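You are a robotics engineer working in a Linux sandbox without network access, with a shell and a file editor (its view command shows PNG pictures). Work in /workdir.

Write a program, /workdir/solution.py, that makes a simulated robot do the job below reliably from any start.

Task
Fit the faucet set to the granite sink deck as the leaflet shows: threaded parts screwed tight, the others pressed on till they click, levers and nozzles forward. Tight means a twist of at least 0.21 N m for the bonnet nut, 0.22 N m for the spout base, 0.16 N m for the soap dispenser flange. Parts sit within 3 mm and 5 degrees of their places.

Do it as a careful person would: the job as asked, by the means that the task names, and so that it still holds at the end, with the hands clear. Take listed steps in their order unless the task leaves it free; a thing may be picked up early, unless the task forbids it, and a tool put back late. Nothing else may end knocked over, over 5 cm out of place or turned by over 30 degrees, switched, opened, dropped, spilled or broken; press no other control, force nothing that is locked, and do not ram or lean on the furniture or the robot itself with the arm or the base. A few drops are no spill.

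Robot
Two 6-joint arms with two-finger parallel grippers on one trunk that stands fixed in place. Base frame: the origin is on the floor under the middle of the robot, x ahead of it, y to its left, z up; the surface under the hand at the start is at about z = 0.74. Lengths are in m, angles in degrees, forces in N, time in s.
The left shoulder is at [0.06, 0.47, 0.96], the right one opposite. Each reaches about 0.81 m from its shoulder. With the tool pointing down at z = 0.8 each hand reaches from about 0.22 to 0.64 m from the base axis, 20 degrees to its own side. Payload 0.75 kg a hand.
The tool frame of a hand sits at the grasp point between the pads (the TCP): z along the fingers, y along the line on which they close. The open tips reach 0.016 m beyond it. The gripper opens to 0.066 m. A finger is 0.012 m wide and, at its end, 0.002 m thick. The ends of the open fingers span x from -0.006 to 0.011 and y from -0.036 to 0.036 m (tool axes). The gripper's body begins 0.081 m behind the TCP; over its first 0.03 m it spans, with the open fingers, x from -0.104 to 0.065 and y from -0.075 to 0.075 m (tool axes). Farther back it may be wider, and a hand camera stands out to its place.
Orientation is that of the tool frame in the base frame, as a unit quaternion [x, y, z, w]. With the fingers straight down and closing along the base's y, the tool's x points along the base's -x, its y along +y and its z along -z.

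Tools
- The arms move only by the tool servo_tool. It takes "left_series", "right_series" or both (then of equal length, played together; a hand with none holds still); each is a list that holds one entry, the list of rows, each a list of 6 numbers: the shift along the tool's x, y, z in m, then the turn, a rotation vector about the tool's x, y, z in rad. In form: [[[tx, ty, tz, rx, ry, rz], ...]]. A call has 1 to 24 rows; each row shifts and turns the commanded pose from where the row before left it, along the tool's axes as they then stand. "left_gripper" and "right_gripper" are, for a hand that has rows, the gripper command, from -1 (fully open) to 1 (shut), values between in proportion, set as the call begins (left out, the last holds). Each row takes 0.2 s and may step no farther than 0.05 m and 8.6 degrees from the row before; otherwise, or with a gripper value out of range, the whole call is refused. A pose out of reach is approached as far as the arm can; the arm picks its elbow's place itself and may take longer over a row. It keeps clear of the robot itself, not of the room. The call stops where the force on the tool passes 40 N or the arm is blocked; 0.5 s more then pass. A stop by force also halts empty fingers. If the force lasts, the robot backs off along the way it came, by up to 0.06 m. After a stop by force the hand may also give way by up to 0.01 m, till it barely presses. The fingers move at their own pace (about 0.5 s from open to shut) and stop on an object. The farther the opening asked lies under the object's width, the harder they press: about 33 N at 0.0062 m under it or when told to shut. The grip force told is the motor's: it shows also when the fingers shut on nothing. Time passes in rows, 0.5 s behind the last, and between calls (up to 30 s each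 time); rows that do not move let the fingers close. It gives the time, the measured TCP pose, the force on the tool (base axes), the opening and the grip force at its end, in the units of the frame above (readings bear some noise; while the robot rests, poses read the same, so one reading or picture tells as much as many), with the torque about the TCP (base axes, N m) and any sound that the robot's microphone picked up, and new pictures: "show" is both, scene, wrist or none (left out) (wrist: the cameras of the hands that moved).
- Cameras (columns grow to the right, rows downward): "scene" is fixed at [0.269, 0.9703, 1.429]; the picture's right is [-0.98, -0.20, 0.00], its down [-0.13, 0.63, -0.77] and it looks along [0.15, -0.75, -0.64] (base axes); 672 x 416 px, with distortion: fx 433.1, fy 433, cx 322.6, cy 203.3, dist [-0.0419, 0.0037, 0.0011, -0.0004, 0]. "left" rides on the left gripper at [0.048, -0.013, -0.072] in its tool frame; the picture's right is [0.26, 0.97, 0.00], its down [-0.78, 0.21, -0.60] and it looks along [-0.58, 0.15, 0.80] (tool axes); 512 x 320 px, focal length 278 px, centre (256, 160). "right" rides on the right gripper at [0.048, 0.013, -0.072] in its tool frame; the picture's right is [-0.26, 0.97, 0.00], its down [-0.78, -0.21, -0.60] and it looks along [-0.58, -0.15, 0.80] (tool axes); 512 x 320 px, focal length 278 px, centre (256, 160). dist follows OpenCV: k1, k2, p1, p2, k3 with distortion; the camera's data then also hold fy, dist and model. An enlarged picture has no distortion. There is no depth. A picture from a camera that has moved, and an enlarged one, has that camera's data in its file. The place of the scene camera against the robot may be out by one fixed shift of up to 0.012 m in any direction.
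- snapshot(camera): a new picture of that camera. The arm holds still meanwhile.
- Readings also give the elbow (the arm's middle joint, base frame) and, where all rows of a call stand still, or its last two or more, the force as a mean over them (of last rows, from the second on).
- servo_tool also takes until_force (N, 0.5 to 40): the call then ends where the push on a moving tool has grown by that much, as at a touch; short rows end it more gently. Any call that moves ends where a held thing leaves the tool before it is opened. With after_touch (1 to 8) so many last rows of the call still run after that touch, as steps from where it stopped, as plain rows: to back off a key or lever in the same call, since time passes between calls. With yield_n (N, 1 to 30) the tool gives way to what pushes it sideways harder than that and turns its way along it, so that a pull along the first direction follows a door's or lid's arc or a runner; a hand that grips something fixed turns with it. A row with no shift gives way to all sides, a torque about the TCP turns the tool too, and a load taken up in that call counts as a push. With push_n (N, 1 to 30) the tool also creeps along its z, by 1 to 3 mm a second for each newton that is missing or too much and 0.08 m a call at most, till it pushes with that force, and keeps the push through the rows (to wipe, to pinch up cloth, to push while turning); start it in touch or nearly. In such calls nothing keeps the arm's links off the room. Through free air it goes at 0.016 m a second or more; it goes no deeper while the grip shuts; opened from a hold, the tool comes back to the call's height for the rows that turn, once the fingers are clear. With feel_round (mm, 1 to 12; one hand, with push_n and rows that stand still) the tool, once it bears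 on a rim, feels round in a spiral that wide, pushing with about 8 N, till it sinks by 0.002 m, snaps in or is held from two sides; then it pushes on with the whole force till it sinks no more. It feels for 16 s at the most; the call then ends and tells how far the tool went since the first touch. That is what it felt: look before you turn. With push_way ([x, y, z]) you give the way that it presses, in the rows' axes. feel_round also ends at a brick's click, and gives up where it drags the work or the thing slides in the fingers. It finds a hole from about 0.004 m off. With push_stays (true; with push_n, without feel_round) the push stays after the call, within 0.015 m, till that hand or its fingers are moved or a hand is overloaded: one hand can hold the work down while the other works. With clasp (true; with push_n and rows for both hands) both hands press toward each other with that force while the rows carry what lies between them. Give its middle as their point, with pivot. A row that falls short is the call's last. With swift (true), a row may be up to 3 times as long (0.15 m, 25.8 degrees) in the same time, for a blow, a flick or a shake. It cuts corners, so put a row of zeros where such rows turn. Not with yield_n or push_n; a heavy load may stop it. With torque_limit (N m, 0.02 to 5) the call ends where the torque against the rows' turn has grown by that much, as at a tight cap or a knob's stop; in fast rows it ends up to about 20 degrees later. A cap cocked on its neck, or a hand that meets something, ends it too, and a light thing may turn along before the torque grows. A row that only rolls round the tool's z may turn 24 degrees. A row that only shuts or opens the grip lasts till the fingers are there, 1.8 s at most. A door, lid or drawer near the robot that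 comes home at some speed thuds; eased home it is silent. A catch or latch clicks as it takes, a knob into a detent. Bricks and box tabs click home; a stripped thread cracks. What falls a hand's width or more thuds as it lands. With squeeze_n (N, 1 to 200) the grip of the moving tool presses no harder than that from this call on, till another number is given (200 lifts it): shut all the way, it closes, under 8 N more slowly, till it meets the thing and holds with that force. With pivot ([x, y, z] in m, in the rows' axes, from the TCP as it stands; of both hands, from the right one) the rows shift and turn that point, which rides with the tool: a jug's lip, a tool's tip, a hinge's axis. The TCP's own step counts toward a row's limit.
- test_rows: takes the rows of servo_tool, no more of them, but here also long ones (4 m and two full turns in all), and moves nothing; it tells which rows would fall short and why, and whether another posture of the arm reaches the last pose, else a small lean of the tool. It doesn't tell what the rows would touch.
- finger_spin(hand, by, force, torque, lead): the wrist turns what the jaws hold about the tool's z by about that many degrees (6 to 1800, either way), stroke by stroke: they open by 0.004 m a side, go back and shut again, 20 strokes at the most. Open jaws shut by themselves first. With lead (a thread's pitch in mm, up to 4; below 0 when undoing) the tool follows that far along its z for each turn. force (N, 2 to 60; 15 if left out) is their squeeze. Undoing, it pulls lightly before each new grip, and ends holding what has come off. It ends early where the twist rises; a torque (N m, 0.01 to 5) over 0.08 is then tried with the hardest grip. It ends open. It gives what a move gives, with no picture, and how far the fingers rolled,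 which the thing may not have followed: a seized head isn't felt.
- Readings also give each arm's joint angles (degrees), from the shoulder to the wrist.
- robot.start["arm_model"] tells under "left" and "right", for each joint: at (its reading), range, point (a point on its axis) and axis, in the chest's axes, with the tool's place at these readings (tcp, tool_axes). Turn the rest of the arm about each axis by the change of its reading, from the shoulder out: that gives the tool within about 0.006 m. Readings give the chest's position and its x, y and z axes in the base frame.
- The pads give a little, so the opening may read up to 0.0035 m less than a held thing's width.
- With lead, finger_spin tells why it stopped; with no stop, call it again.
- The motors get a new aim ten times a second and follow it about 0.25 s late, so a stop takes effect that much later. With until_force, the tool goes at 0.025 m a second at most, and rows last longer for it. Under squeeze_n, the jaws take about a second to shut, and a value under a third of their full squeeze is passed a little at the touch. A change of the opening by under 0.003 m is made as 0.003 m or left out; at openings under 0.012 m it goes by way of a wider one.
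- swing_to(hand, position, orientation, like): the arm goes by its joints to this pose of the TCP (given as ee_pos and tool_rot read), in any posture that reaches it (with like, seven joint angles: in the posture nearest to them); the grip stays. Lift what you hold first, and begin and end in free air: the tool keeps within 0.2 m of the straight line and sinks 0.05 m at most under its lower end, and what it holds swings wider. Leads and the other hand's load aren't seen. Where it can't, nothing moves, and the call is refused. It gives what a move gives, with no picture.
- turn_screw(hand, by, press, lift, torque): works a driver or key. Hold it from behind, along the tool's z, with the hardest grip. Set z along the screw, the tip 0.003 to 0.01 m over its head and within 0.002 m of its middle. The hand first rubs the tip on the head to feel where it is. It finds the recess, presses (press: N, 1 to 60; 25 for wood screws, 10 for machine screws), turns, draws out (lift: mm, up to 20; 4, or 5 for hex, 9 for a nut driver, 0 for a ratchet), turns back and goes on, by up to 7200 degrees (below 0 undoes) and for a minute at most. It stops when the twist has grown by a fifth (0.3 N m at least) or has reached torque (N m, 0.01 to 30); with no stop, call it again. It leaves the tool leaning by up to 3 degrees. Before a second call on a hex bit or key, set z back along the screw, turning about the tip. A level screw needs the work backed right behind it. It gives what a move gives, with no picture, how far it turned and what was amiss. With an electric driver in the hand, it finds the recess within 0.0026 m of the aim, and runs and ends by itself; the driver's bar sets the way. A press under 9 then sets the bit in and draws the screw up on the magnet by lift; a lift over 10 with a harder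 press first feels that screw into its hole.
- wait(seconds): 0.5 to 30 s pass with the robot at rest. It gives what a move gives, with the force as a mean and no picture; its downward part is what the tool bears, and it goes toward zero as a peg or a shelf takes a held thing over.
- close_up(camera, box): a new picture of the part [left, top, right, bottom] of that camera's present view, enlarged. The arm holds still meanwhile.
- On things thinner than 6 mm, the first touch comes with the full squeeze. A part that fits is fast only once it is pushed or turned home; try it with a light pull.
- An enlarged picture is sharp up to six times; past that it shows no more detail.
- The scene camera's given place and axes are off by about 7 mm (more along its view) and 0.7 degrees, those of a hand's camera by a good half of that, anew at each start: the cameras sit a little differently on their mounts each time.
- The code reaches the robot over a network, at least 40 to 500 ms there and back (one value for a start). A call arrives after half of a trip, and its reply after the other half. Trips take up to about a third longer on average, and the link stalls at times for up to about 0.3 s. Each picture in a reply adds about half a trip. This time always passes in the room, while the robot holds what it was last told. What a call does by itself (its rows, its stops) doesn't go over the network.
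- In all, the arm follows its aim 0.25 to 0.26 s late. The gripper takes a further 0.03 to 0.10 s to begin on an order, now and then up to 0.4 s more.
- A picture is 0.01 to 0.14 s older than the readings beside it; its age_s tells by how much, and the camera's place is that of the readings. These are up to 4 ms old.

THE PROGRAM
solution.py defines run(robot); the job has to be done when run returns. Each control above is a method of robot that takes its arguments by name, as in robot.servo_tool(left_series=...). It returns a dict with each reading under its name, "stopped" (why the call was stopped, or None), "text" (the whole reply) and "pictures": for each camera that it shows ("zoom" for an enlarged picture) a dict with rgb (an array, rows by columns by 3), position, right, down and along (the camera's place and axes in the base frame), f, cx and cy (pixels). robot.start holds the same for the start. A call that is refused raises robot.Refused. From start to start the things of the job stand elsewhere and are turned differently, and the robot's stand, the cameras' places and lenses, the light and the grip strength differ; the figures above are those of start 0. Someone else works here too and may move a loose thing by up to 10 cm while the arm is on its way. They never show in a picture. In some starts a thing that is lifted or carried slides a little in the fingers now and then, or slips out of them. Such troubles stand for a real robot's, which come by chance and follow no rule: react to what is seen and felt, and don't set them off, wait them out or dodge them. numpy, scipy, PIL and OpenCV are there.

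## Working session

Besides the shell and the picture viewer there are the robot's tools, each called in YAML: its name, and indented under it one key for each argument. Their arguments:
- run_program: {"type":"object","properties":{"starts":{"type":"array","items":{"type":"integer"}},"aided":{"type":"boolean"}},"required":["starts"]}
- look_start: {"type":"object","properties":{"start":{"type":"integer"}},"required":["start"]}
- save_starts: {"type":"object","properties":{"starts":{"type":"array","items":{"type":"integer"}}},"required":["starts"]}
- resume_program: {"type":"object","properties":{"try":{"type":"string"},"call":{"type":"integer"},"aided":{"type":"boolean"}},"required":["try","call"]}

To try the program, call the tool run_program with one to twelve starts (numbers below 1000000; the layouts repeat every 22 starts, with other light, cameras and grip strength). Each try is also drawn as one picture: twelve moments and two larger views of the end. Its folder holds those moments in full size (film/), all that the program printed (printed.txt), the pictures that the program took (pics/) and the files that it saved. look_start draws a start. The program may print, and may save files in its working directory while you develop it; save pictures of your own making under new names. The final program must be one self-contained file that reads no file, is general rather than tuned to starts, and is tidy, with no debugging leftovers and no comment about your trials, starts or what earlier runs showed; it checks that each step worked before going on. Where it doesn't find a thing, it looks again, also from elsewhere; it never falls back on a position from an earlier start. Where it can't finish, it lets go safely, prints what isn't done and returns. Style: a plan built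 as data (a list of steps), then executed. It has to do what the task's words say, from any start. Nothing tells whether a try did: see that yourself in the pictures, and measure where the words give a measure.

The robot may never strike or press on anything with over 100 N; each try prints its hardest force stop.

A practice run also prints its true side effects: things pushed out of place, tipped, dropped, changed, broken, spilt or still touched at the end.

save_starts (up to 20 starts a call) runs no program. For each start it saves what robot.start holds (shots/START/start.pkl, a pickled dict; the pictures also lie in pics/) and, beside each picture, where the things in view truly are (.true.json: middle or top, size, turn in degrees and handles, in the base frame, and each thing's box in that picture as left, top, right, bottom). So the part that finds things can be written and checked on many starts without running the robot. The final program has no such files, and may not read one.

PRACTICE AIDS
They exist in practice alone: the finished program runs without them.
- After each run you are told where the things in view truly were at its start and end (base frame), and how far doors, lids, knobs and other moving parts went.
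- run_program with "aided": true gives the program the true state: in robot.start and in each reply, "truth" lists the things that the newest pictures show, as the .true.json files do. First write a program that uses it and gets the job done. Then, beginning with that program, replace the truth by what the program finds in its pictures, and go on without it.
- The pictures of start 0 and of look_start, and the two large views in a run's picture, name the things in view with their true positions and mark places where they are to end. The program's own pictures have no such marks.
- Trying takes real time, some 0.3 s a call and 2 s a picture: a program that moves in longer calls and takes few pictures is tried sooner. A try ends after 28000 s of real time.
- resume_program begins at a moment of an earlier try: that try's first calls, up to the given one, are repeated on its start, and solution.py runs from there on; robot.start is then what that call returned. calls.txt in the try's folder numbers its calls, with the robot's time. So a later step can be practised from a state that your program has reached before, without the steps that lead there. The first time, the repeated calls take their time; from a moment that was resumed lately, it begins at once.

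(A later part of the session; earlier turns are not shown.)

```bash
cd /workdir && cat src/50_grasp.py src/60_route.py src/70_work.py src/75_plan.py
```

```text
# ---------------------------------------------------------------- grasps

SPINS = np.arange(0, 360, 10) * DEG
PITCHES = np.arange(-170, 181, 10) * DEG
STEEPEST = 62 * DEG


@dataclass(frozen=True)
class Grip:
    """A round or hexagonal stretch of a part that the fingers may close on (mm), along the z axis of place."""
    low: float
    high: float
    width: float
    opening: float = 0.0
    sides: int = 0
    place: tuple = (0.0, 0.0, 0.0)
    cost: float = 0.0
    shut: float = 0.0

    @property
    def gap(self):
        return min((self.opening or self.width + 16) * MM, GRIP_OPEN)

    def poses(self):
        """Tool poses in the part's frame, by spin about the stretch and pitch from its top."""
        length, pitch = self.high - self.low, PITCHES
        pad_z = 16.5 - np.minimum(length / 2, 9 - 3 * np.sin(pitch) ** 2)
        pad_x = 3 + np.clip(2 * np.sin(2 * pitch), -1, 1) * max(0, 5 - length / 3)
        corners = (16.5 - pad_z) * -np.cos(pitch) - (np.array([[-2], [8]]) - pad_x) * np.sin(pitch)
        middle = (self.low + self.high) / 2
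        height = np.where(np.cos(pitch) > 0, np.maximum(middle, self.low - corners.min(0)), np.minimum(middle, self.high - corners.max(0)))
        x, z, lean = self.place
        return (shift(x * MM, 0, z * MM) @ turn(1, lean * DEG) @ turn(2, SPINS)[:, None]
                @ shift(z=height * MM) @ hand_down(0, pitch) @ shift(-pad_x * MM, 0, -pad_z * MM))


def on_bend(angle):
    """A grip on the gooseneck, so many degrees into its bend."""
    a = angle * DEG
    return Grip(-9, 9, 20, 40, place=(56 - 56 * math.cos(a), 133.5 + 56 * math.sin(a), angle), cost=(angle / 50) ** 2)


GRIPS = {
    "gasket": [Grip(-2, 5, 52, 66, shut=50), Grip(0, 3, 52, 66, cost=1, shut=50)],
    "cartridge": [Grip(27, 36, 12.6, 30)],
    "spout base": [Grip(14, 34, 36)],
    "nut": [Grip(2.5, 15, 32, sides=6)],
    "escutcheon": [Grip(10, 29, 45.5)],
    "lever": [Grip(14, 30, 27), Grip(20, 30, 27, cost=0.3)],
    "button": [Grip(10, 17, 22, 36)],
    "cap": [Grip(2.5, 15, 35.4)],
    "cover": [Grip(27, 51, 41)],
    "flange": [Grip(9, 22, 31)],
    "holder": [Grip(23, 40, 32)],
    "pump": [Grip(53.5, 61, 22, 32), Grip(62.5, 78, 7, 17, cost=0.3), Grip(30, 50, 12, 22, cost=0.3)],
    "pump head": [Grip(3, 20, 23)],
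    "sprayer": [Grip(34, 58, 24), Grip(60, 80, 25.5, cost=0.1), Grip(88, 106, 26, cost=0.2)],
    "spout": [Grip(50, 70, 20, 40), Grip(108, 128, 20, 40), on_bend(20), on_bend(40), on_bend(60)],
}
KEYED = ("lever", "pump head", "sprayer", "spout")


def family(kind):
    """The kind without its colour."""
    return kind.split(" ", 1)[1] if kind.startswith(("red ", "blue ", "hot ", "cold ")) else kind


class Grasps:
    """All the ways to hold one kind of part, as arrays by grip, spin and pitch."""

    def __init__(self, kind, shape, hand):
        self.hand, self.grips, self.keyed = hand, GRIPS[family(kind)], family(kind) in KEYED
        self.poses = np.array([grip.poses() for grip in self.grips])
        self.rests = rest_poses(shape, self.keyed)
        self.costs = np.zeros(self.poses.shape[:3])
        room = ndimage.distance_transform_edt(~np.pad(shape.solid, 14)) * shape.cell
        for grip, poses, costs in zip(self.grips, self.poses, self.costs):
            costs += grip.cost
            if grip.sides:
                costs[np.abs(wrap(SPINS - math.pi / 2, 2 * math.pi / grip.sides)) > DEG] = np.inf
            for gap, back in itertools.product(((grip.width + 7) * MM, grip.gap), (0, 15 * MM)):
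                cells = shape.cells(apply(poses if self.keyed else poses[:1], hand.points(gap) - [0, 0, back])) + 14
                free = room[tuple(np.moveaxis(np.clip(cells, 0, np.array(room.shape) - 1), -1, 0))]
                costs += np.where((free < np.array([0.5, 0.5, 6])[hand.margins] * MM).any(-1), np.inf, 0)

    def rate(self, arm, pose, relief, wanted=True, any_spin=False):
        """Cost of each grasp for a part at this pose: infinite where the arm can't take it and lift it."""
        costs = np.where(wanted, self.costs.min(1, keepdims=True) + 0 * self.poses[..., 0, 0] if any_spin else self.costs, np.inf)
        tools = pose @ self.poses
        costs[-tools[..., 2, 2] < math.cos(STEEPEST)] = np.inf
        for grip, grip_costs, grip_tools in zip(self.grips, costs, tools):
            index = np.isfinite(grip_costs)
            grip_costs[index] += posture_costs(arm, grip_tools[index])
            for gap in (grip.gap, grip.width * MM):
                index = np.isfinite(grip_costs)
                grip_costs[index] += relief.crowding(apply(grip_tools[index], self.hand.points(gap)), self.hand.margins) / 2
        return costs

    def shared(self, costs):
        """A round part may be turned in the hand at no cost, so any spin counts for all."""
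        return costs if self.keyed else np.broadcast_to(costs.min(1, keepdims=True), costs.shape)


def posture_costs(arm, tools):
    """Infinite where the arm can't stand at the tool pose and just above it; else low for an easy posture."""
    q, above = arm.solve(tools), arm.solve(shift(z=0.05) @ tools)
    wrist = tools[..., :3, 3] - arm.hand * tools[..., :3, 2]
    fine = arm.comfortable(q) & arm.comfortable(above) & (wrist[..., 0] > 0.16) & (np.abs(q[..., 3] - above[..., 3]) < 40 * DEG)
    bend = np.minimum(q[..., 2], above[..., 2]) - arm.crank
    cost = (((tools[..., 2, 0] + 0.35) / 0.6) ** 2 + (tools[..., 2, 1] / 0.5) ** 2 + (22 * DEG / bend) ** 3 + (20 * DEG / np.abs(q[..., 4])) ** 3
            + (q[..., 3] / (100 * DEG)) ** 4 + (q[..., 5] / (140 * DEG)) ** 4)
    return np.where(fine, cost, np.inf)


def rest_poses(shape, keyed):
    """The poses in which a shape can lie on the plane z = 0, with its middle over the origin."""
    weight = shape.low + (np.argwhere(shape.solid).mean(0) - 1) * shape.cell
    faces = ConvexHull(shape.points).equations
    if not keyed:
        faces = faces[(np.abs(faces[:, 1]) < 0.1) & (faces[:, 0] < 0.01)]
    heights, poses, taken = -(faces[:, :3] @ weight + faces[:, 3]), [], []
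    for index in np.argsort(heights):
        down = faces[index, :3]
        near = faces[:, :3] @ down > math.cos(14 * DEG)
        drops = ((shape.points[::5] - weight) @ unit(down + 0.06 * np.vstack([np.eye(3), -np.eye(3)])).T).max(0)
        if (heights[index] < min(heights[near].min(), drops.min() + 0.1 * MM, 6 * heights.min()) + 0.05 * MM
                and all(down @ other < math.cos(25 * DEG) for other in taken)):
            taken.append(down)
            pose = turn(1, math.acos(np.clip(-down[2], -1, 1)))
            pose = pose @ turn(2, -math.atan2(down[1], down[0])) if abs(down[2]) < 0.999 else pose
            middle = apply(pose, shape.middle[None])[0]
            poses.append(shift(-middle[0], -middle[1], -faces[index, 3]) @ pose)
    return poses
# ---------------------------------------------------------------- routes

@dataclass
class Move:
    """Take a part with this arm and grasp, and bring it to the pose."""
    cost: float
    arm: Arm = None
    grip: Grip = None
    grasp: np.ndarray = None
    pose: np.ndarray = None
    final: bool = False


def stroke_costs(costs, steps):
    """Cost of starting at each spin and turning clockwise by so many steps of spin."""
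    return np.mean([np.roll(costs, k, 1) for k in range(steps + 1)], 0)


class Router:
    """Chooses the arm and grasp that get a part to its goal, if need be by way of a free spot on the table."""

    def __init__(self, scene, arms):
        self.scene, self.arms, self.known = scene, arms, {}

    def grasps(self, thing):
        if thing.kind not in self.known:
            self.known[thing.kind] = Grasps(thing.kind, thing.shape, self.scene.hand)
        return self.known[thing.kind]

    def best(self, grasps, arm, taking, leaving, pose, final):
        """The cheapest move, given the costs of the grasps at both ends."""
        total = taking + grasps.shared(leaving)
        grip, spin, pitch = np.unravel_index(total.argmin(), total.shape)
        if not grasps.keyed:
            pose = pose @ turn(2, SPINS[leaving[grip, :, pitch].argmin()] - SPINS[spin])
        return Move(total.min(), arm, grasps.grips[grip], grasps.poses[grip, spin, pitch], pose, final)

    def spots(self, relief, radius):
        """Free places among the things on the table, the roomiest first."""
        area = ConvexHull(self.scene.area).equations
        grid = np.stack(np.meshgrid(np.arange(0.27, 0.6, 0.006), np.arange(-0.5, 0.5, 0.006)), -1).reshape(-1, 2)
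        grid = grid[(grid @ area[:, :2].T + area[:, 2] < -radius / 2).all(1)]
        room = cv2.distanceTransform((relief.maps[0] < relief.table).astype(np.uint8), cv2.DIST_L2, 5)[relief.cells(grid)] * relief.CELL
        spots = []
        for index in np.argsort(np.abs(grid[:, 1]) / 6 - np.minimum(room, radius + 0.04)):
            if room[index] > radius and all(np.linalg.norm(grid[index] - spot) > 0.045 for spot in spots):
                spots.append(grid[index])
        return spots[:24]

    def next_move(self, thing, goal, threaded=False):
        grasps, relief = self.grasps(thing), self.scene.relief(thing)
        taking = {arm: grasps.rate(arm, thing.pose, relief) for arm in self.arms}
        fitting = {arm: grasps.rate(arm, goal, relief, any_spin=not grasps.keyed) for arm in self.arms}
        if threaded:
            fitting = {arm: np.minimum(stroke_costs(costs, 6), stroke_costs(costs, 3) + 1.5) for arm, costs in fitting.items()}
        best = min((self.best(grasps, arm, taking[arm], fitting[arm], goal, True) for arm in self.arms), key=lambda move: move.cost)
        takers = [arm for arm in self.arms if np.isfinite(taking[arm]).any()]
        fitters = [arm for arm in self.arms if np.isfinite(fitting[arm]).any()]
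        if not takers or not fitters:
            raise Failed(f"no way to {'fit' if takers else 'take'} the {thing.kind}")
        detour = 2.5
        for spot in self.spots(relief, 0.02):
            for rest in grasps.rests:
                upright = rest[2, 2] > 0.99
                for yaw in SPINS[::3] if grasps.keyed or not upright else [0]:
                    if best.cost < detour + 1.5:
                        return best
                    pose = shift(*spot, relief.table) @ turn(2, yaw) @ rest
                    if relief.touches(apply(pose, thing.shape.surface[::7]), 2).any():
                        continue
                    for arm in takers:
                        wanted = np.isfinite(grasps.shared(taking[arm]))
                        move = self.best(grasps, arm, taking[arm], grasps.rate(arm, shift(z=2.5 * MM) @ pose, relief, wanted, not grasps.keyed), pose, False)
                        if move.cost + detour > best.cost:
                            continue
                        onward = min((grasps.rate(other, pose, relief, np.isfinite(grasps.shared(fitting[other])), upright and not grasps.keyed)
                                      + grasps.shared(fitting[other])).min() for other in fitters)
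                        progress = angle_between(thing.pose[:3, 2], UP) - angle_between(pose[:3, 2], UP)
                        move.cost += detour + min(onward, 30 - 5 * progress)
                        best = min(best, move, key=lambda option: option.cost)
        if not np.isfinite(best.cost):
            raise Failed(f"no way to bring the {thing.kind}")
        return best
# ---------------------------------------------------------------- handling parts

LIFTS = np.array([0, 25, 50, 90, 140, 200]) * MM


def raised(arm, tool, height):
    """A tool pose lifted by so much, and drawn towards the shoulder when it is lifted far."""
    inward = unit((arm.shoulder - tool[:3, 3]) * [1, 1, 0])
    return shift(*(height * UP + 0.6 * max(height - 0.05, 0) * inward)) @ tool


def corners(shape):
    return np.array(list(itertools.product(*zip(shape.low, shape.high))))


class Handler:
    """Moves one arm at a time, takes parts and lets go of them."""

    def __init__(self, robot):
        self.arms = [Arm(robot, "left"), Arm(robot, "right")]
        self.scene = Scene()
        self.router = Router(self.scene, self.arms)
        self.arm = None
        self.load = self.hold = self.grip = None

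    # -- getting about

    def use(self, arm):
        if self.arm not in (None, arm):
            self.travel(shift(0.22, 0.55 * self.arm.side, 1.12) @ hand_down(0, 0))
        self.arm = arm

    def clear(self, path, relief, margin=3):
        """Whether the hand and its load keep clear of all things along a path of joint vectors."""
        points = self.scene.hand.points(self.arm.gap)
        if self.load:
            points = np.vstack([points, apply(self.hold, thinned(self.load.shape.surface, 6 * MM))])
        points = apply(self.arm.chain(path)[-1], points)
        return (points[..., 2].min() > relief.table + relief.MARGINS[margin] and points[..., 0].min() > 0.02
                and not relief.touches(points, margin).any())

    def way_to(self, start, end, relief):
        """Via points that go up from the start, across and down to the end; None if there are none."""
        arm = self.arm
        ups, downs = ([q] + [arm.solve(raised(arm, arm.chain(q)[-1], lift), q) for lift in LIFTS[1:]] for q in (start, end))
        for i, j in sorted(itertools.product(range(len(LIFTS)), repeat=2), key=sum):
            if (all(arm.comfortable(q) for q in ups[1:i + 1] + downs[1:j + 1])
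                    and self.clear(np.linspace(ups[i], downs[j], 30), relief)):
                return ups[1:i + 1] + ups[i:i + 1] * (i > 0) + downs[j:j + 1] * (j > 0) + downs[j::-1]
        return None

    def travel(self, tool, **options):
        arm, relief = self.arm, self.scene.relief(self.load)
        end = arm.solve(tool)
        if np.isnan(end).any():
            raise Failed("out of reach")
        if not arm.aim_known:
            arm.swing(arm.goal)
        vias = self.way_to(arm.goal, end, relief)
        if vias is None:
            home = arm.solve(shift(0.3, 0.25 * arm.side, 1.1) @ hand_down(-0.5 * arm.side, 0.2))
            halves = self.way_to(arm.goal, home, relief), self.way_to(home, end, relief)
            if None in halves:
                raise Failed("no free way")
            vias = halves[0] + halves[1]
        arm.trim = np.zeros(3)
        arm.play(arm.legs(vias), **options)
        if arm.cut_short:
            raise Failed("the arm was stopped on its way")

    def close_view(self, shape, pose):
        return self.arm.view().enlarged(apply(pose, corners(shape)))

    # -- taking and letting go

    def take(self, thing, move):
        self.use(move.arm)
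        arm = self.arm
        arm.set_gap(move.grip.gap)
        self.travel(shift(z=0.025) @ thing.pose @ move.grasp @ shift(z=-0.035), show="wrist")
        view = self.close_view(thing.shape, thing.pose)
        pose, score = refine(thing.shape, thing.pose, [view], (3, 3, 1, 0.3, 0.3, 3), others=self.scene.around(thing.middle, thing))
        thing.pose = pose
        tool = thing.pose @ move.grasp
        arm.descend(tool)
        self.load, self.hold, self.grip = thing, inverse(arm.pose) @ thing.pose, move.grip
        arm.fingers(move.grip.shut * MM)
        self.hold[1, 3] = inverse(move.grasp)[1, 3]
        arm.glide(shift(z=0.045) @ tool, step=0.008, show="wrist")
        self.measure_hold()

    def measure_hold(self):
        arm, shape = self.arm, self.load.shape
        view = self.close_view(shape, arm.pose @ self.hold)
        self.hold, score = refine(shape, self.hold, [view.within(view.tool)], (1.5, 0.5, 1.5, 1, 5, 1), frame=shift(3 * MM, 0, 9 * MM))
        return score

    def let_go(self, lift=0.045):
        arm = self.arm
        self.load.pose, self.load = arm.pose @ self.hold, None
        arm.fingers(self.grip.gap)
        arm.glide(shift(z=lift) @ arm.target, step=0.008)

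    def set_down(self, pose):
        tool = pose @ inverse(self.hold)
        self.travel(shift(z=0.03) @ tool)
        self.arm.descend(shift(z=-MM) @ tool)
        self.let_go()
# ---------------------------------------------------------------- the plan

STATIONS = {"air gap body": -200, "hot valve": -120, "spout stud": -40, "cold valve": 40, "sprayer hole": 120, "soap stud": 200}


@dataclass(frozen=True)
class Step:
    """A part, its station, and the heights over the deck (mm) where it is home and where it first meets its seat."""
    part: str
    station: str
    seat: float
    entry: float
    twist: float = 0.0
    release: float = 0.0


PLAN = [
    Step("gasket", "spout stud", 0, 25, release=5),
    Step("blue cartridge", "cold valve", 1, 22),
    Step("red cartridge", "hot valve", 1, 22),
    Step("spout base", "spout stud", 3, 25, twist=0.22),
    Step("nut", "cold valve", 13, 25, twist=0.21),
    Step("nut", "hot valve", 13, 25, twist=0.21),
    Step("escutcheon", "cold valve", 0, 29),
    Step("escutcheon", "hot valve", 0, 29),
    Step("cold lever", "cold valve", 37, 57),
    Step("hot lever", "hot valve", 37, 57),
    Step("blue button", "cold valve", 61, 69),
    Step("red button", "hot valve", 61, 69),
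    Step("cap", "air gap body", 22, 34),
    Step("cover", "air gap body", 0, 38),
    Step("flange", "soap stud", 0, 15, twist=0.16),
    Step("holder", "sprayer hole", -14, 0),
    Step("pump", "soap stud", -28, 4),
    Step("pump head", "soap stud", 38, 50),
    Step("sprayer", "sprayer hole", -4, 26),
    Step("spout", "spout stud", 13, 43),
]
```

```bash
cd /workdir && cat src/80_fitter.py dev/harness.py dev/lib.py dev/world1.py dev/draw.py dev/o.sh
```

```text
# ---------------------------------------------------------------- fitting parts to the deck

TWIST_FRICTION = 0.1


class Fitter(Handler):

    def home(self, step):
        return self.scene.first("deck").pose @ shift(0, STATIONS[step.station] * MM, step.seat * MM)

    def assembly(self):
        return Group([(thing.shape, thing.pose) for thing in self.scene.things
                      if not thing.loose and thing.kind not in ("tray", "stand")])

    def deck_error(self, views, point, others=()):
        """How the deck near a point lies against where it is thought to be, as these views show it."""
        error, score = refine(self.assembly(), np.eye(4), views, (2, 2, 2, 0.2, 0.2, 0.2), shift(*point), others)
        return error

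    def lookout(self, tool, points):
        """A tool pose near the given one from which the camera sees the points past the load."""
        arm, relief = self.arm, self.scene.relief(self.load)
        view, back = arm.view(), unit(tool[:3, 0] * [1, 1, 0])

        def merit(offset):
            moved = shift(*offset) @ tool
            q = arm.solve(moved)
            if not (arm.comfortable(q) and self.clear(q[None], relief, 1)):
                return -1
            seen = view.within(view.tool @ inverse(moved)).shows(points, [(self.load.shape, moved @ self.hold)])
            return seen.mean() - 4 * np.linalg.norm(offset)

        offsets = np.array(list(itertools.product(range(-45, 50, 15), range(-30, 35, 15), (20, 35, 50)))) * MM
        return shift(*max(offsets @ [back, np.cross(UP, back), UP], key=merit)) @ tool

    def headroom(self, step):
        """Height over its seat from which a part is clear of all that stands at its station."""
        home = self.home(step)
        return max(apply(thing.pose, thing.shape.surface)[:, 2].max() for thing in self.scene.things
                   if not thing.loose and np.linalg.norm((thing.pose - home)[:2, 3]) < 0.01) - home[2, 3]

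    def line_up(self, step, goal):
        """Brings the load near its seat, and returns the goal as seen from there."""
        arm, mouth = self.arm, shift(z=self.headroom(step)) @ goal
        rim = apply(mouth, lathe((14, -8), (14, 0), (7, 0), sides=12)[0].reshape(-1, 3))
        self.travel(self.lookout(mouth @ inverse(self.hold), rim), show="wrist")
        view = arm.view()
        self.measure_hold()
        return self.deck_error([view, view.enlarged(rim)], mouth[:3, 3], [(self.load.shape, view.tool @ self.hold)]) @ goal

    def enter(self, step, seat):
        """Feels for the mouth of the seat with light touches, and returns the tool's seated pose as felt."""
        arm, top, entry = self.arm, self.headroom(step), (step.entry - step.seat) * MM
        stops = np.r_[top + 0.018, np.linspace(top + 0.01, entry + 0.004, 2 + int((top - entry) / 0.008))]
        spots = np.stack(np.meshgrid(*[np.linspace(-5, 5, 21) * MM] * 2), -1)
        chance, spot = np.exp(-0.5 * (spots ** 2).sum(-1) / (1.3 * MM) ** 2), np.zeros(2)
        for _ in range(8):
            aim = shift(*spot) @ seat
            for height in stops:
                arm.glide(shift(z=height) @ aim, step=0.006)
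                if (arm.pose - arm.target)[2, 3] > 6 * MM:
                    break
                arm.learn_trim((0.7, 0.7, 0.5))
            tried = (arm.pose - seat)[:2, 3]
            if self.press(aim, 7, entry - 3 * MM) < entry - 1.8 * MM:
                return shift(*(arm.pose - seat)[:2, 3]) @ seat
            chance *= 1 - 0.85 * np.exp(-(((spots - tried) ** 2).sum(-1) / (1.3 * MM) ** 2) ** 2)
            spot = spots.reshape(-1, 2)[ndimage.gaussian_filter(chance, 2).argmax()]
            arm.push = 0
            arm.glide(shift(z=top + 0.024) @ aim)
        raise Failed("it does not go in")

    def press(self, seat, force, depth=-1):
        """Pushes straight down until the tool is below the depth or sinks no more; returns its height over the seat.

        What the tool stays behind its command is asked of the joints as a force, so that the push does not slant.
        """
        arm = self.arm
        now, trim = arm.pose[2, 3] - seat[2, 3], arm.trim
        height = min(arm.target[2, 3] - seat[2, 3] - arm.push * arm.give, now)
        for _ in range(40):
            before, limit = now, now - 0.003 - force * arm.give
            height = max(height - 0.004 - min(arm.push, 4) * arm.give, limit)
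            level = max(height, now - 0.003)
            arm.learn_trim((0.55, 0.55, 0))
            arm.push = (level - height) / arm.give + 0.1
            arm.glide(shift(z=level) @ seat, step=0.003)
            now = arm.pose[2, 3] - seat[2, 3]
            if arm.cut_short or now < depth or height == limit and before - now < 0.4 * MM:
                break
        arm.trim = trim
        return now

    def ease(self):
        """Takes the push off."""
        arm = self.arm
        arm.push = 0
        arm.glide(shift(z=(arm.pose - arm.target)[2, 3] - MM) @ arm.target)

    def stroke(self, pose):
        """The least and the greatest angle by which the hand can go round a part at this pose."""
        arm, hand, relief = self.arm, self.scene.hand, self.scene.relief(self.load)
        angles = np.arange(-130, 131, 5) * DEG
        tools = pose @ turn(2, angles) @ inverse(self.hold)
        q = arm.solve(tools, arm.goal)
        free = arm.comfortable(q) & np.isfinite(relief.crowding(apply(tools, hand.points(self.grip.gap)), hand.margins))
        smooth = np.abs(np.diff(q, axis=0)).max(1) < 16 * DEG
        low = high = len(angles) // 2
        while high - low < 24:
            ways = [(abs(q[new, 5]), new) for new, link in ((low - 1, low - 1), (high + 1, high))
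                    if 0 <= new < len(angles) and free[new] and smooth[link]]
            if not ways:
                break
            low, high = min(low, min(ways)[1]), max(high, min(ways)[1])
        return angles[low], angles[high]

    def screw(self, step, seat):
        """Turns the load home stroke by stroke, then tightens it in small steps; returns the twist reached."""
        arm = self.arm
        self.press(seat, 3)
        self.ease()
        pose = shift(z=2 * MM) @ seat @ self.hold
        low, high = self.stroke(pose)
        period = 2 * math.pi / self.grip.sides if self.grip.sides else 5 * DEG

        def go_round(start, end, height=0.0, pace=7.5 * DEG, **options):
            angles = np.linspace(start, end, int(abs(end - start) / pace) + 2)[1:]
            arm.play(arm.through(shift(z=height) @ pose @ turn(2, angles) @ inverse(self.hold)), **options)

        def regrip(start, end):
            arm.fingers(self.grip.gap)
            if not arm.aim_known:
                arm.swing(arm.solve(pose @ turn(2, start) @ inverse(self.hold), arm.goal))
            go_round(start, end)
            arm.learn_trim((0.5, 0.5, 0.5))
            arm.fingers(0)
            return end

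        angle, turned, twists = 0.0, 0.0, None
        while turned < 5.5 * 2 * math.pi:
            if angle < low + DEG or not arm.aim_known:
                angle = regrip(angle, angle + (high - angle + DEG) // period * period)
            elif twists is None:
                go_round(angle, low, -1.5 * MM, 6 * DEG, rest=0, torque_limit=0.15)
                reached = heading(inverse(pose) @ arm.pose @ self.hold) if arm.cut_short else low
                angle, turned, twists = reached, turned + max(angle - reached, 5 * DEG), [] if arm.cut_short else None
            else:
                go_round(angle, angle - 3 * DEG, -MM, rest=1)
                angle, twists = angle - 3 * DEG, twists + [arm.torque[2] - TWIST_FRICTION]
                if twists[-1] > 1.7 * step.twist or len(twists) > 12 and max(twists) > 1.15 * step.twist:
                    return max(twists)
                if len(twists) > 12:
                    twists = None
        raise Failed("the thread does not take")
"""dev wrappers: log of calls, overlays of fits, state snapshots"""
import lib
from lib import *
from draw import overlay,sheet
import os
class H:
    out=None;tiles=[];robot=None;t0=time.time();nsheet=0
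def say(*a):
    print(*a,file=H.out,flush=True)
def fmt(x,k=1000,n=1): return '['+' '.join(f'{v*k:.{n}f}' for v in np.ravel(x))+']'
def start(robot):
    H.out=open('out.txt','w');H.robot=Log(robot);H.tiles=[];H.nsheet=0;return H.robot
def flush():
    if H.tiles:
        x=y=h=0;W=1500;S=np.zeros((4000,W,3),np.uint8)
        for im in H.tiles:
            if x+im.shape[1]>W: x=0;y+=h+3;h=0
            S[y:y+im.shape[0],x:x+im.shape[1]]=im[:,:W];x+=im.shape[1]+3;h=max(h,im.shape[0])
        Image.fromarray(S[:y+h]).save(f'sheet{H.nsheet:02d}.jpg',quality=88);H.nsheet+=1;H.tiles=[]
def tile(im,text=None):
    im=np.ascontiguousarray(im).copy()
    if text: cv2.putText(im,text,(3,12),0,.42,(255,255,0),1)
    H.tiles.append(im)
    if sum(t.shape[0]*t.shape[1] for t in H.tiles)>1500*900: flush()
NAMES={}
_refine=lib.refine
def refine_(shape,pose,views,spread,frame=None,others=(),**k):
    p,s=_refine(shape,pose,views,spread,frame,others,**k)
    if H.out and not getattr(H,'quiet',False):
        n=NAMES.get(id(shape),'?');m=apply(p,shape.middle[None])[0]-apply(pose,shape.middle[None])[0]
        say(f'   fit {n} score {s:.2f} moved {fmt(m)} turned {fmt(Rotation.from_matrix(p[:3,:3]@pose[:3,:3].T).as_rotvec(),1/DEG)} -> {fmt(p[:3,3])}')
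        try: tile(overlay(shape,p,views[-1],size=240,others=others,text=f'{H.base+H.robot.n} {n} {s:.2f}'))
        except Exception as e: say('overlay',e)
    return p,s
lib.refine=refine_;refine=refine_
_call=Arm.call
def call_(self,rows,**o):
    goal=self.target;r=_call(self,rows,**o);e=to_step(inverse(goal)@self.pose)
    extra=[l for l in r['text'].split('\n') if not l.startswith(('left_','right_','time_s','chest','left joints allow','right joints allow'))]
    say(f'{H.base+H.robot.n} t{r["time_s"]:.0f} {self.name[0]} n{len(rows)} {({k:(np.round(v,2).tolist() if k in("push_way","pivot") else v) for k,v in o.items() if k!="show"} or "")} at {fmt(self.pose[:3,3])} err {fmt(self.pose[:3,3]-goal[:3,3])} {fmt(goal[:3,:3]@e[3:],1/DEG)} F{fmt(self.force,1,0)} T{fmt(self.torque,1,2)} gap {self.gap*1e3:.1f}'+(f' push {self.push:.0f}' if self.push else ''),' | '.join(x for x in extra if x.strip())[:300])
    return r
Arm.call=call_
def names(w):
    for k,s in w.scene.shapes.items(): NAMES[id(s)]=k
def scene_zoom(P,size=.08,text=''):
    c=H.robot.start['pictures']['scene'];d=np.array(P)-c['position'];z=d@c['along'];u=c['cx']+c['f']*(d@c['right'])/z;v=c['cy']+c['f']*(d@c['down'])/z;h=max(size*c['f']/z/2,30)
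    r=H.robot.close_up(camera='scene',box=[int(u-1.6*h),int(v-h),int(u+1.6*h),int(v+h)]);im=r['pictures']['zoom']['rgb']
    tile(cv2.resize(im,None,fx=240/im.shape[0],fy=240/im.shape[0],interpolation=cv2.INTER_AREA),f'{H.robot.n} {text}')
def wide(v,text=''):
    tile(cv2.resize(v.rgb[::-1,::-1],(384,240),interpolation=cv2.INTER_AREA),f'{H.robot.n} {text}')
def worker1(robot,cls):
    from world1 import world1
    w=cls(robot);w.scene=world1();w.router=Router(w.scene,w.arms);names(w)
    for a,e in zip(w.arms,pickle.load(open('/workdir/tmp/cal10.pkl','rb'))[0]): a.errors=e;a.goal=a.q
    yy,ss=np.meshgrid(np.arange(-.12,.33,.01),np.arange(0,.3,.01));w.scene.clutter=np.c_[.73+.5*ss.ravel(),yy.ravel(),.74+.87*ss.ravel()]
    for a in w.arms: a.swing(a.solve(shift(.22,.55*a.side,1.12)@hand_down(0,0)))
    return w
def resumed(robot,number):
    """fills in what robot.start lacks after a resume"""
    first=pickle.load(open(f'/workdir/shots/{number}/start.pkl','rb'))
    robot.start={**first,**robot.start,'pictures':{**first['pictures'],**robot.start.get('pictures',{})}}
def snap(w,tag):
    th=w.scene.things
    S=dict(call=H.base+H.robot.n,things=[(t.kind,t.pose,t.loose) for t in th],arm=w.arm and w.arm.name,load=w.load and th.index(w.load),hold=w.hold,grip=w.grip and w.grip.__dict__,
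           scene={k:v for k,v in w.scene.__dict__.items() if k not in('shapes','hand','things')},arms=[{k:getattr(a,k) for k in('errors','goal','way','trim','push','aim','aim_known','grip')} for a in w.arms])
    pickle.dump(S,open(f'snap_{tag}.pkl','wb'));say('SNAP',tag,S['call'])
H.base=0
def restore(robot,cls,fn):
    S=pickle.load(open('/workdir/runs/'+fn,'rb'));w=cls(robot);names(w);w.scene.__dict__.update(S['scene']);H.base=S['call']
    for k,p,l in S['things']: w.scene.add(k,p,l)
    for a,d in zip(w.arms,S['arms']):
        a.__dict__.update(d)
        if a.name==S['arm']: w.arm=a
    if S['load'] is not None: w.load=w.scene.things[S['load']];w.hold=S['hold'];w.grip=Grip(**S['grip'])
    return w
def side_look(w,P,size=.04,dist=.16,tilts=(62,55,48),text='',yaws=(0,-15,15,-30,30,-45,45,-60,60),px=400):
    a=w.arm;P=np.array(P);rel=w.scene.relief(w.load)
    for tilt in tilts:
      for yaw in yaws:
        for dd in(dist,dist*1.3,dist*1.7):
          R=hand_down(yaw*DEG,tilt*DEG);d=R[:3,:3]@unit(np.array([-.25,.1*a.side,.95]))
          T=shift(*(P-d*dd-R[:3,:3]@[.048,-.013*a.side,-.072]))@R;q=a.solve(T)
          if a.comfortable(q) and w.clear(q[None],rel):
            try: w.travel(T,show='wrist')
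            except Failed: continue
            v=a.view().enlarged(P+size/2*np.vstack([np.eye(3),-np.eye(3)]));H.robot.note('tag',('side',text,P))
            tile(cv2.resize(v.rgb[::-1,::-1],None,fx=px/v.rgb.shape[0],fy=px/v.rgb.shape[0]),f'{H.robot.n} {text}');return v
    say('no side look',text)

def truth(w,name):
    return [(t['centre'],t['foot_top_z'],t['yaw'],t['tilt']) for t in w.arm.reply.get('truth',[]) if name in t['name']]
def bring(w,step,th=None):
    th=th or min((t for t in w.scene.things if t.kind==step.part and t.loose),key=lambda t:np.linalg.norm(t.middle-w.home(step)[:3,3]))
    while True:
        m=w.router.next_move(th,shift(z=step.release*MM)@w.home(step),bool(step.twist));say('MOVE',th.kind,m.arm.name,m.final,round(m.cost,1),fmt(m.pose[:3,3]),'tilt',fmt((m.pose@m.grasp)[:3,2],1,2),f'real {time.time()-H.t0:.0f}')
        w.take(th,m);say('hold',fmt(to_step(m.grasp@w.hold)[:3]),fmt(to_step(m.grasp@w.hold)[3:],1/DEG))
        if m.final: m.pose=shift(z=-step.release*MM)@m.pose;return th,m
        w.set_down(m.pose);th.pose=m.pose
def check(w,step,th):
    v=w.arm.view();z=v.enlarged(apply(th.pose,corners(th.shape)));E=w.deck_error([v],th.pose[:3,3],[(th.shape,th.pose)])
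    p,s=refine(th.shape,th.pose,[z],(.5,.5,3,.5,.5,3),others=w.scene.around(th.middle,th));st=to_step(inverse(E@w.home(step))@p)
    say('CHECK',th.kind,fmt(st[:3]),fmt(st[3:],1/DEG),f'seat {step.seat+st[2]*1e3:.1f}');return st

def do(w,step,force=27):
    say('STEP',step.part,step.station)
    th,m=bring(w,step);goal=w.line_up(step,m.pose);seat=w.enter(step,goal@inverse(w.hold));say('ENTERED',fmt((seat@w.hold-goal)[:3,3]),'at',fmt((w.arm.pose-seat)[2,3]))
    if step.twist: say('TWIST',w.screw(step,seat))
    else: say('pressed to',w.press(seat,force,step.release*MM+.002 if step.release else -1)*1e3);w.ease()
    wide(w.arm.view());say('tool says seat',step.seat+(w.arm.pose-seat)[2,3]*1e3)
    w.let_go();check(w,step,th);say('TRUTH',truth(w,step.part.split()[-1]));th.pose=w.home(step)@turn(2,0 if family(step.part) in KEYED else heading(inverse(w.home(step))@th.pose));th.loose=False
    snap(w,str(PLAN.index(step)))
"""loads src/*.py into one namespace, plus dev helpers"""
import glob,pickle,sys,time,json
for _f in sorted(glob.glob('/workdir/src/*.py')): exec(compile(open(_f).read(),_f,'exec'))
np.set_printoptions(suppress=True, precision=4, linewidth=200)
from PIL import Image
sys.path.insert(0,'/workdir/dev')
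from base import Log,load
class Fake:
    def __init__(s,start): s.start=start
def replay(d):
    """arms and views of a logged run"""
    L=load(d);rb=Fake(L[0][2]);arms=[Arm(rb,'left'),Arm(rb,'right')];A={a.name:a for a in arms};V=[];tag=None;cam=None
    for i,(n,k,r) in enumerate(L):
        if n=='note':
            if k=='tag': tag=r
            continue
        if 'left_ee_pos' in r:
            for a in arms: a.note(r)
        for c,p in r['pictures'].items():
            h=k.get('camera') if c=='zoom' else c
            if h in A:
                v=View(A[h],p);v.zoom=c=='zoom';v.tag=tag;v.truth=r.get('truth');v.i=i;V.append(v)
    return arms,V,L
"""hand-made scene of start 1"""
from lib import *
def world1():
    sc=Scene();sc.table=z=.7362
    names=['escutcheon','escutcheon','spout base','nut','gasket','red button','red cartridge','hot lever','cold lever','air gap body','hot valve','spout stud','sprayer hole','soap stud','pump head','cap','flange','holder','pump','cover','sprayer','spout']
    for n,P in zip(names,pickle.load(open('/workdir/tmp/poses1.pkl','rb'))): sc.add(n,P,family(n) in GRIPS)
    sc.add('cold valve',shift(.62,.0715,.8024));sc.add('deck',shift(.6204,.1115,.8022)@turn(2,178.92*DEG))
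    sc.add('tray',shift(.5205,-.2585,z)@turn(2,-.9*DEG));sc.add('stand',shift(.637,.427,z-.001))
    sc.add('blue cartridge',shift(.5527,-.2869,.7645),True);sc.add('blue button',shift(.4968,-.2855,.766),True);sc.add('nut',shift(.3581,.2753,.7355)@turn(2,-63.5*DEG),True)
    return sc
_w=world1
def world1():
    sc=_w();sc.area=np.array([t.middle[:2] for t in sc.things]);sc.table=.7352;return sc

_w2=world1
def world1():
    sc=_w2();sc.table=.7362;D=sc.first('deck');D.pose=shift(-.001,.0003,0)@D.pose
    for k,y in STATIONS.items(): sc.first(k).pose=D.pose@shift(0,y*MM,0)
    return sc
from lib import *
def overlay(shape,pose,v,size=300,others=(),extra=(),text=None,pad=1.15,upright=True):
    P=apply(pose,shape.points[shape.outline(apply(inverse(pose),v.eye[None])[0])]);p=v.project(P)[0]
    p=np.clip(p,0,v.size);c=(p.min(0)+p.max(0))/2;h=max((p.max(0)-p.min(0)).max()/2*pad,8);s=size/2/h*(-1 if upright else 1)
    M=np.array([[s,0,size/2-c[0]*s],[0,s,size/2-c[1]*s]]);im=cv2.warpAffine(v.rgb,M,(size,size),flags=cv2.INTER_CUBIC)
    for (sh,po),col in zip([(shape,pose)]+list(extra),[(255,0,255),(0,255,255),(255,255,0),(255,128,0)]*9):
        P=apply(po,sh.points[sh.outline(apply(inverse(po),v.eye[None])[0])]);P=P[v.shows(P,others)]
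        for x in v.project(P)[0]*s+M[:,2]: cv2.circle(im,tuple(np.rint(x*16).astype(int).tolist()),12,col,-1,cv2.LINE_AA,4)
    if text: cv2.putText(im,text,(3,12),0,.42,(255,255,0),1)
    return im
def sheet(ims,W=1500,fn='tmp/a.png'):
    x=y=h=0;S=np.zeros((6000,W,3),np.uint8)
    for im in ims:
        if x+im.shape[1]>W: x=0;y+=h+3;h=0
        S[y:y+im.shape[0],x:x+im.shape[1]]=im[:,:W];x+=im.shape[1]+3;h=max(h,im.shape[0])
    Image.fromarray(S[:y+h]).save('/workdir/'+fn)
#!/bin/bash
# usage: o.sh run [from] [to] : compact log
f=$(ls -d /workdir/runs/$1*|head -1)/out.txt
awk -v a=${2:-0} -v b=${3:-99999} '{if($2 ~ /^t[0-9]+$/) n=$1} n>=a && n<=b' $f | sed -E 's/ T\[[^]]*\]//; s/(err \[[^]]*\]) \[[^]]*\]/\1/; s/ +at / /; s/ t[0-9]+ / /; s/ +$//' | cut -c1-${W:-170}
```

View /workdir/start0/pics/000_scene.png

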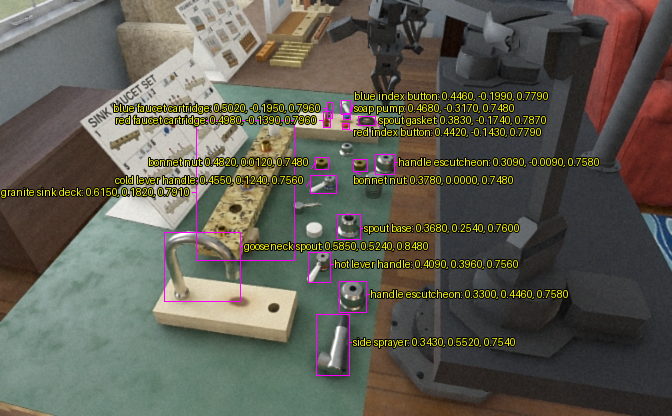

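```bash
cd /workdir && grep -l "heard" runs/*/out.txt; grep -n "heard" runs/*/out.txt | cut -c1-220; ls runs; ls runs/022_start1; dev/o.sh 022 438 475 | grep -vE "^hold|^   fit"
```

```text
runs/022_start1/out.txt
runs/022_start1/out.txt:139:546 t1251 l n3  at [617.4 72.7 869.3] err [-1.4 -0.7 1.6] [-0.4 -0.3 0.3] F[9 -8 24] T[0.08 -0.11 0.06] gap 27.2 push 27 heard: snap
runs/022_start1/out.txt:178:573 t1301 l n3  at [625.6 232.9 870.9] err [0.2 -1.1 -0.5] [-0.5 -0.5 0.2] F[10 -4 19] T[0.00 -0.36 0.04] gap 27.2 push 22 heard: snap
runs/022_start1/out.txt:235:618 t1395 l n4  at [615.7 74.2 894.0] err [-0.8 0.4 -0.5] [0.1 -0.2 0.2] F[-6 5 8] T[-0.09 -0.18 0.03] gap 20.1 push 7 heard: pop
runs/022_start1/out.txt:238:621 t1400 l n3  at [616.5 73.9 891.3] err [0.1 0.2 1.7] [0.1 -0.3 0.2] F[7 -4 20] T[0.02 0.00 -0.07] gap 20.1 push 22 heard: snap, snap
002_start1
003_start0
004_start0
005_start1
006_start1
006_start2
007_start1
007_start2
007_start3
008_start2
009_start2
010_start1
011_start1
012_start1
013_start1
014_start1
015_start1
016_start1
017_start1
018_start1
019_start1
020_start1
021_start1
022_start1
calls.txt
film
film.png
log.pkl
out.txt
pics
printed.txt
sheet00.jpg
sheet01.jpg
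snap_10.pkl
snap_6.pkl
snap_7.pkl
snap_8.pkl
snap_9.pkl
solution.py
440 l n17 [362.5 416.8 816.1] err [0.8 -1.1 1.1] F[5 -1 -5] gap 61.2
442 l n8 [382.3 413.1 777.1] err [-0.9 -0.7 -1.3] F[-4 0 5] gap 61.2
443 l n4 [383.4 414.0 769.3] err [0.1 0.1 0.9] F[-4 1 5] gap 61.2
444 l n4 [383.4 413.5 762.3] err [0.2 -0.3 -0.2] F[-4 -0 5] gap 61.2
445 l n2 [384.8 414.5 762.5] err [1.6 0.7 0.1] F[-3 0 5] gap 44.2
446 l n8 [383.8 414.5 806.8] err [0.5 0.7 -0.7] F[5 -0 -7] gap 44.2
448 l n3 [412.8 371.6 844.0] err [-198.7 328.6 -64.9] F[-0 1 -6] gap 44.2
449 l n24 [612.1 42.0 904.8] err [0.6 -1.0 -4.2] F[-12 11 -2] gap 44.2
451 l n7 [619.6 71.6 905.3] err [1.3 -0.4 -1.8] F[14 -12 -1] gap 44.2
452 l n4 [618.5 73.3 895.3] err [0.1 1.4 -3.8] F[4 -4 2] gap 44.2
453 l n4 [619.1 73.2 890.5] err [0.8 1.2 0.3] F[3 -3 2] gap 44.2
454 l n4 [619.0 72.7 883.6] err [0.6 0.8 2.2] F[2 -2 2] gap 44.2
455 l n4 [617.9 72.3 873.8] err [-0.5 0.4 1.2] F[3 -3 2] gap 44.2
456 l n4 [618.4 71.6 865.2] err [0.0 -0.4 1.5] F[3 -3 2] gap 44.2
457 l n3 [616.7 72.3 858.7] err [-1.6 0.4 -3.5] F[3 -3 2] gap 44.2 push 1
458 l n5 [616.7 73.1 849.8] err [-1.6 1.1 -5.9] F[-4 4 1] gap 44.2 push 1
ENTERED [-1.6 1.1 0.0] [19.1]
459 l n6 [616.3 72.9 840.3] err [-0.5 -0.2 -6.5] F[4 -3 2] gap 44.2 push 2
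460 l n6 [617.2 72.3 835.5] err [0.5 -0.8 -1.8] F[1 -1 3] gap 44.2 push 1
461 l n4 [616.8 72.3 831.5] err [0.1 -0.7 -1.0] F[-1 2 3] gap 44.2 push 2
462 l n4 [617.1 72.2 831.0] err [0.4 -0.8 2.5] F[3 -3 7] gap 44.2 push 4
463 l n3 [617.3 71.9 830.6] err [0.5 -1.2 2.6] F[8 -7 15] gap 43.9 push 10
464 l n3 [617.2 71.8 830.4] err [0.5 -1.3 2.8] F[10 -9 19] gap 43.9 push 15
465 l n3 [617.0 71.6 830.1] err [0.2 -1.5 2.8] F[16 -13 22] gap 43.9 push 21
466 l n3 [614.1 72.2 824.5] err [-2.6 -0.9 -2.7] F[17 -16 26] gap 43.9 push 26
467 l n4 [613.8 72.2 824.4] err [-2.9 -0.8 2.9] F[-4 3 24] gap 43.9 push 27
pressed to -6.3297943009703594
468 l n5 [615.6 73.2 830.5] err [-1.1 0.1 7.1] F[1 -1 -3] gap 43.9
469 l n1 [615.7 73.0 830.6] err [-1.0 -0.0 7.2] F[6 -6 -2] gap 43.9
tool says seat -0.11968839363862838
470 l n2 [615.5 71.8 830.9] err [-1.2 -1.3 7.5] F[8 -7 -2] gap 61.9
471 l n8 [616.0 72.3 867.7] err [-0.7 -0.8 -0.6] F[-2 1 -5] gap 61.9
472 l n1 [616.3 72.6 868.6] err [-0.4 -0.5 0.2] F[-1 1 -4] gap 61.9
CHECK escutcheon [-0.5 0.5 0.5] [-1.7 -0.3 177.8] seat 0.5
TRUTH [([0.626, 0.066, 0.826], [0.808, 0.844], 124.0, 0), ([0.435, -0.36, 0.758], [0.74, 0.776], -175.0, 0)]
SNAP 6 473
STEP escutcheon hot valve
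MOVE escutcheon right False 3.8 [498.0 -2.0 736.2] tilt [0.22 0.26 -0.94] real 889
474 l n5 [635.3 176.6 948.4] err [415.3 -373.4 -171.6] F[13 -8 1] gap 61.9
475 l n24 [221.2 550.2 1122.9] err [1.2 0.2 2.9] F[4 1 4] gap 61.9
```

```bash
cd /workdir && dev/o.sh 022 530 553 | grep -vE "^hold|^   fit"; dev/o.sh 022 608 630 | grep -vE "^hold|^   fit"; ls tmp/*.png | head -50
```

```text
530 l n2 [414.3 -35.1 769.6] err [1.7 -0.1 1.0] F[-4 8 3] gap 27.2
531 l n8 [413.2 -33.5 808.7] err [0.6 1.6 -4.9] F[4 -7 -6] gap 27.2
532 l n13 [603.9 47.5 909.2] err [-0.2 1.5 -3.8] F[3 -3 2] gap 27.2
534 l n8 [618.7 73.1 908.3] err [0.1 0.3 -3.5] F[13 -10 -2] gap 27.2
535 l n4 [619.8 74.3 904.8] err [1.2 1.5 1.0] F[3 -2 2] gap 27.2
536 l n4 [619.6 74.1 896.8] err [1.0 1.3 0.4] F[3 -2 2] gap 27.2
537 l n3 [618.5 73.7 891.7] err [-0.1 0.9 -2.1] F[4 -2 2] gap 27.2 push 1
538 l n4 [618.8 73.4 886.8] err [0.2 0.5 -1.9] F[2 -1 2] gap 27.2 push 1
ENTERED [0.2 0.5 0.0] [14.5]
539 l n4 [618.8 73.0 882.5] err [-0.1 -0.3 -1.4] F[4 -3 2] gap 27.2 push 2
540 l n4 [618.4 73.4 875.7] err [-0.4 0.0 -3.8] F[-5 4 1] gap 27.2 push 3
541 l n5 [619.4 72.5 873.2] err [0.6 -0.9 0.6] F[1 -1 9] gap 27.2 push 5
542 l n3 [619.5 72.2 872.7] err [0.7 -1.1 2.5] F[6 -5 15] gap 27.2 push 9
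543 l n3 [618.3 72.9 872.6] err [-0.5 -0.4 2.9] F[12 -9 19] gap 27.2 push 15
544 l n3 [618.1 73.0 871.6] err [-0.7 -0.3 2.0] F[9 -7 22] gap 27.2 push 20
545 l n3 [617.3 73.1 870.7] err [-1.5 -0.3 2.1] F[9 -7 22] gap 27.2 push 25
546 l n3 [617.4 72.7 869.3] err [-1.4 -0.7 1.6] F[9 -8 24] gap 27.2 push 27 heard: snap
547 l n3 [617.4 72.7 869.1] err [-1.4 -0.7 2.8] F[6 -6 26] gap 27.2 push 27
pressed to -3.261972316160655
548 l n5 [617.4 73.7 870.7] err [-1.4 0.3 2.6] F[-1 0 -5] gap 27.2
549 l n1 [617.4 73.7 870.8] err [-1.4 0.3 2.7] F[-0 1 -8] gap 27.2
tool says seat 35.443383473088254
550 l n2 [617.4 74.5 870.8] err [-1.5 1.2 2.7] F[-4 3 -3] gap 43.2
551 l n8 [619.3 73.5 915.0] err [0.5 0.2 1.8] F[-2 1 -4] gap 43.2
552 l n1 [619.4 73.3 915.7] err [0.6 -0.1 2.6] F[-1 1 -4] gap 43.2
CHECK cold lever [-0.0 -0.7 2.5] [0.6 -0.2 -0.4] seat 39.5
TRUTH [([0.489, 0.269, 0.756], [0.74, 0.772], -88.0, 0), ([0.601, 0.068, 0.861], [0.845, 0.877], -95.0, 0)]
SNAP 8 553
STEP hot lever hot valve
MOVE hot lever left True 0.5 [621.7 231.8 839.2] tilt [0.34 0.05 -0.94] real 1073
609 l n14 [606.7 85.2 922.3] err [1.8 1.7 1.3] F[2 -2 3] gap 20.4
612 l n5 [617.5 76.4 919.5] err [1.1 2.1 -1.0] F[-13 8 -1] gap 20.4
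613 l n4 [619.0 75.2 914.6] err [2.6 0.9 2.0] F[3 -2 3] gap 20.4
614 l n4 [616.6 75.0 906.9] err [0.1 0.7 0.4] F[4 -2 3] gap 20.4
615 l n3 [616.2 74.0 902.8] err [-0.2 -0.2 -1.1] F[3 -1 3] gap 20.4 push 1
616 l n4 [616.1 73.7 900.9] err [-0.3 -0.6 1.1] F[3 -1 4] gap 20.4 push 1
617 l n3 [616.4 73.7 897.5] err [-0.0 -0.5 -0.4] F[4 -2 5] gap 20.1 push 3
ENTERED [-0.0 -0.5 0.0] [3.0]
618 l n4 [615.7 74.2 894.0] err [-0.8 0.4 -0.5] F[-6 5 8] gap 20.1 push 7 heard: pop
619 l n4 [616.2 73.4 893.7] err [-0.2 -0.4 2.7] F[-1 1 15] gap 20.1 push 11
620 l n3 [615.7 73.9 892.6] err [-0.7 0.1 1.9] F[-4 3 17] gap 20.1 push 17
621 l n3 [616.5 73.9 891.3] err [0.1 0.2 1.7] F[7 -4 20] gap 20.1 push 22 heard: snap, snap
622 l n3 [616.7 73.6 890.6] err [0.2 -0.1 2.3] F[8 -4 25] gap 20.1 push 27
623 l n3 [616.7 73.7 890.2] err [0.3 -0.1 2.6] F[8 -5 28] gap 20.1 push 27
624 l n3 [616.7 73.7 890.1] err [0.3 -0.1 2.9] F[7 -4 30] gap 20.1 push 27
pressed to -4.488328845441258
625 l n5 [616.1 74.8 891.7] err [-0.3 1.0 2.7] F[7 -4 -6] gap 20.1
626 l n1 [616.1 74.8 891.7] err [-0.3 1.0 2.7] F[7 -4 -8] gap 20.1
tool says seat 58.198815169885734
627 l n2 [615.7 74.2 892.0] err [-0.7 0.4 3.0] F[3 -2 -3] gap 36.0
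628 l n8 [615.6 74.1 933.7] err [-0.9 0.4 -0.4] F[-1 1 -5] gap 36.0
629 l n1 [615.9 74.0 934.8] err [-0.6 0.3 0.7] F[-1 1 -4] gap 36.0
CHECK blue button [-0.1 -1.3 1.2] [0.0 1.0 -178.4] seat 62.2
TRUTH [([0.495, -0.234, 0.779], [0.77, 0.789], -92.0, 0), ([0.625, 0.066, 0.879], [0.87, 0.888], -88.0, 0)]
SNAP 10 630
STEP red button hot valve
MOVE red button right False 3.8 [438.0 -2.0 736.2] tilt [0.06 0.34 -0.94] real 1250
tmp/a.png
tmp/g.png
tmp/scene0.png
tmp/scene12.png
tmp/scene18.png
tmp/scene6.png
tmp/z0.png
tmp/z1.png
tmp/z2.png
tmp/z3.png
tmp/z4.png
tmp/z5.png
```

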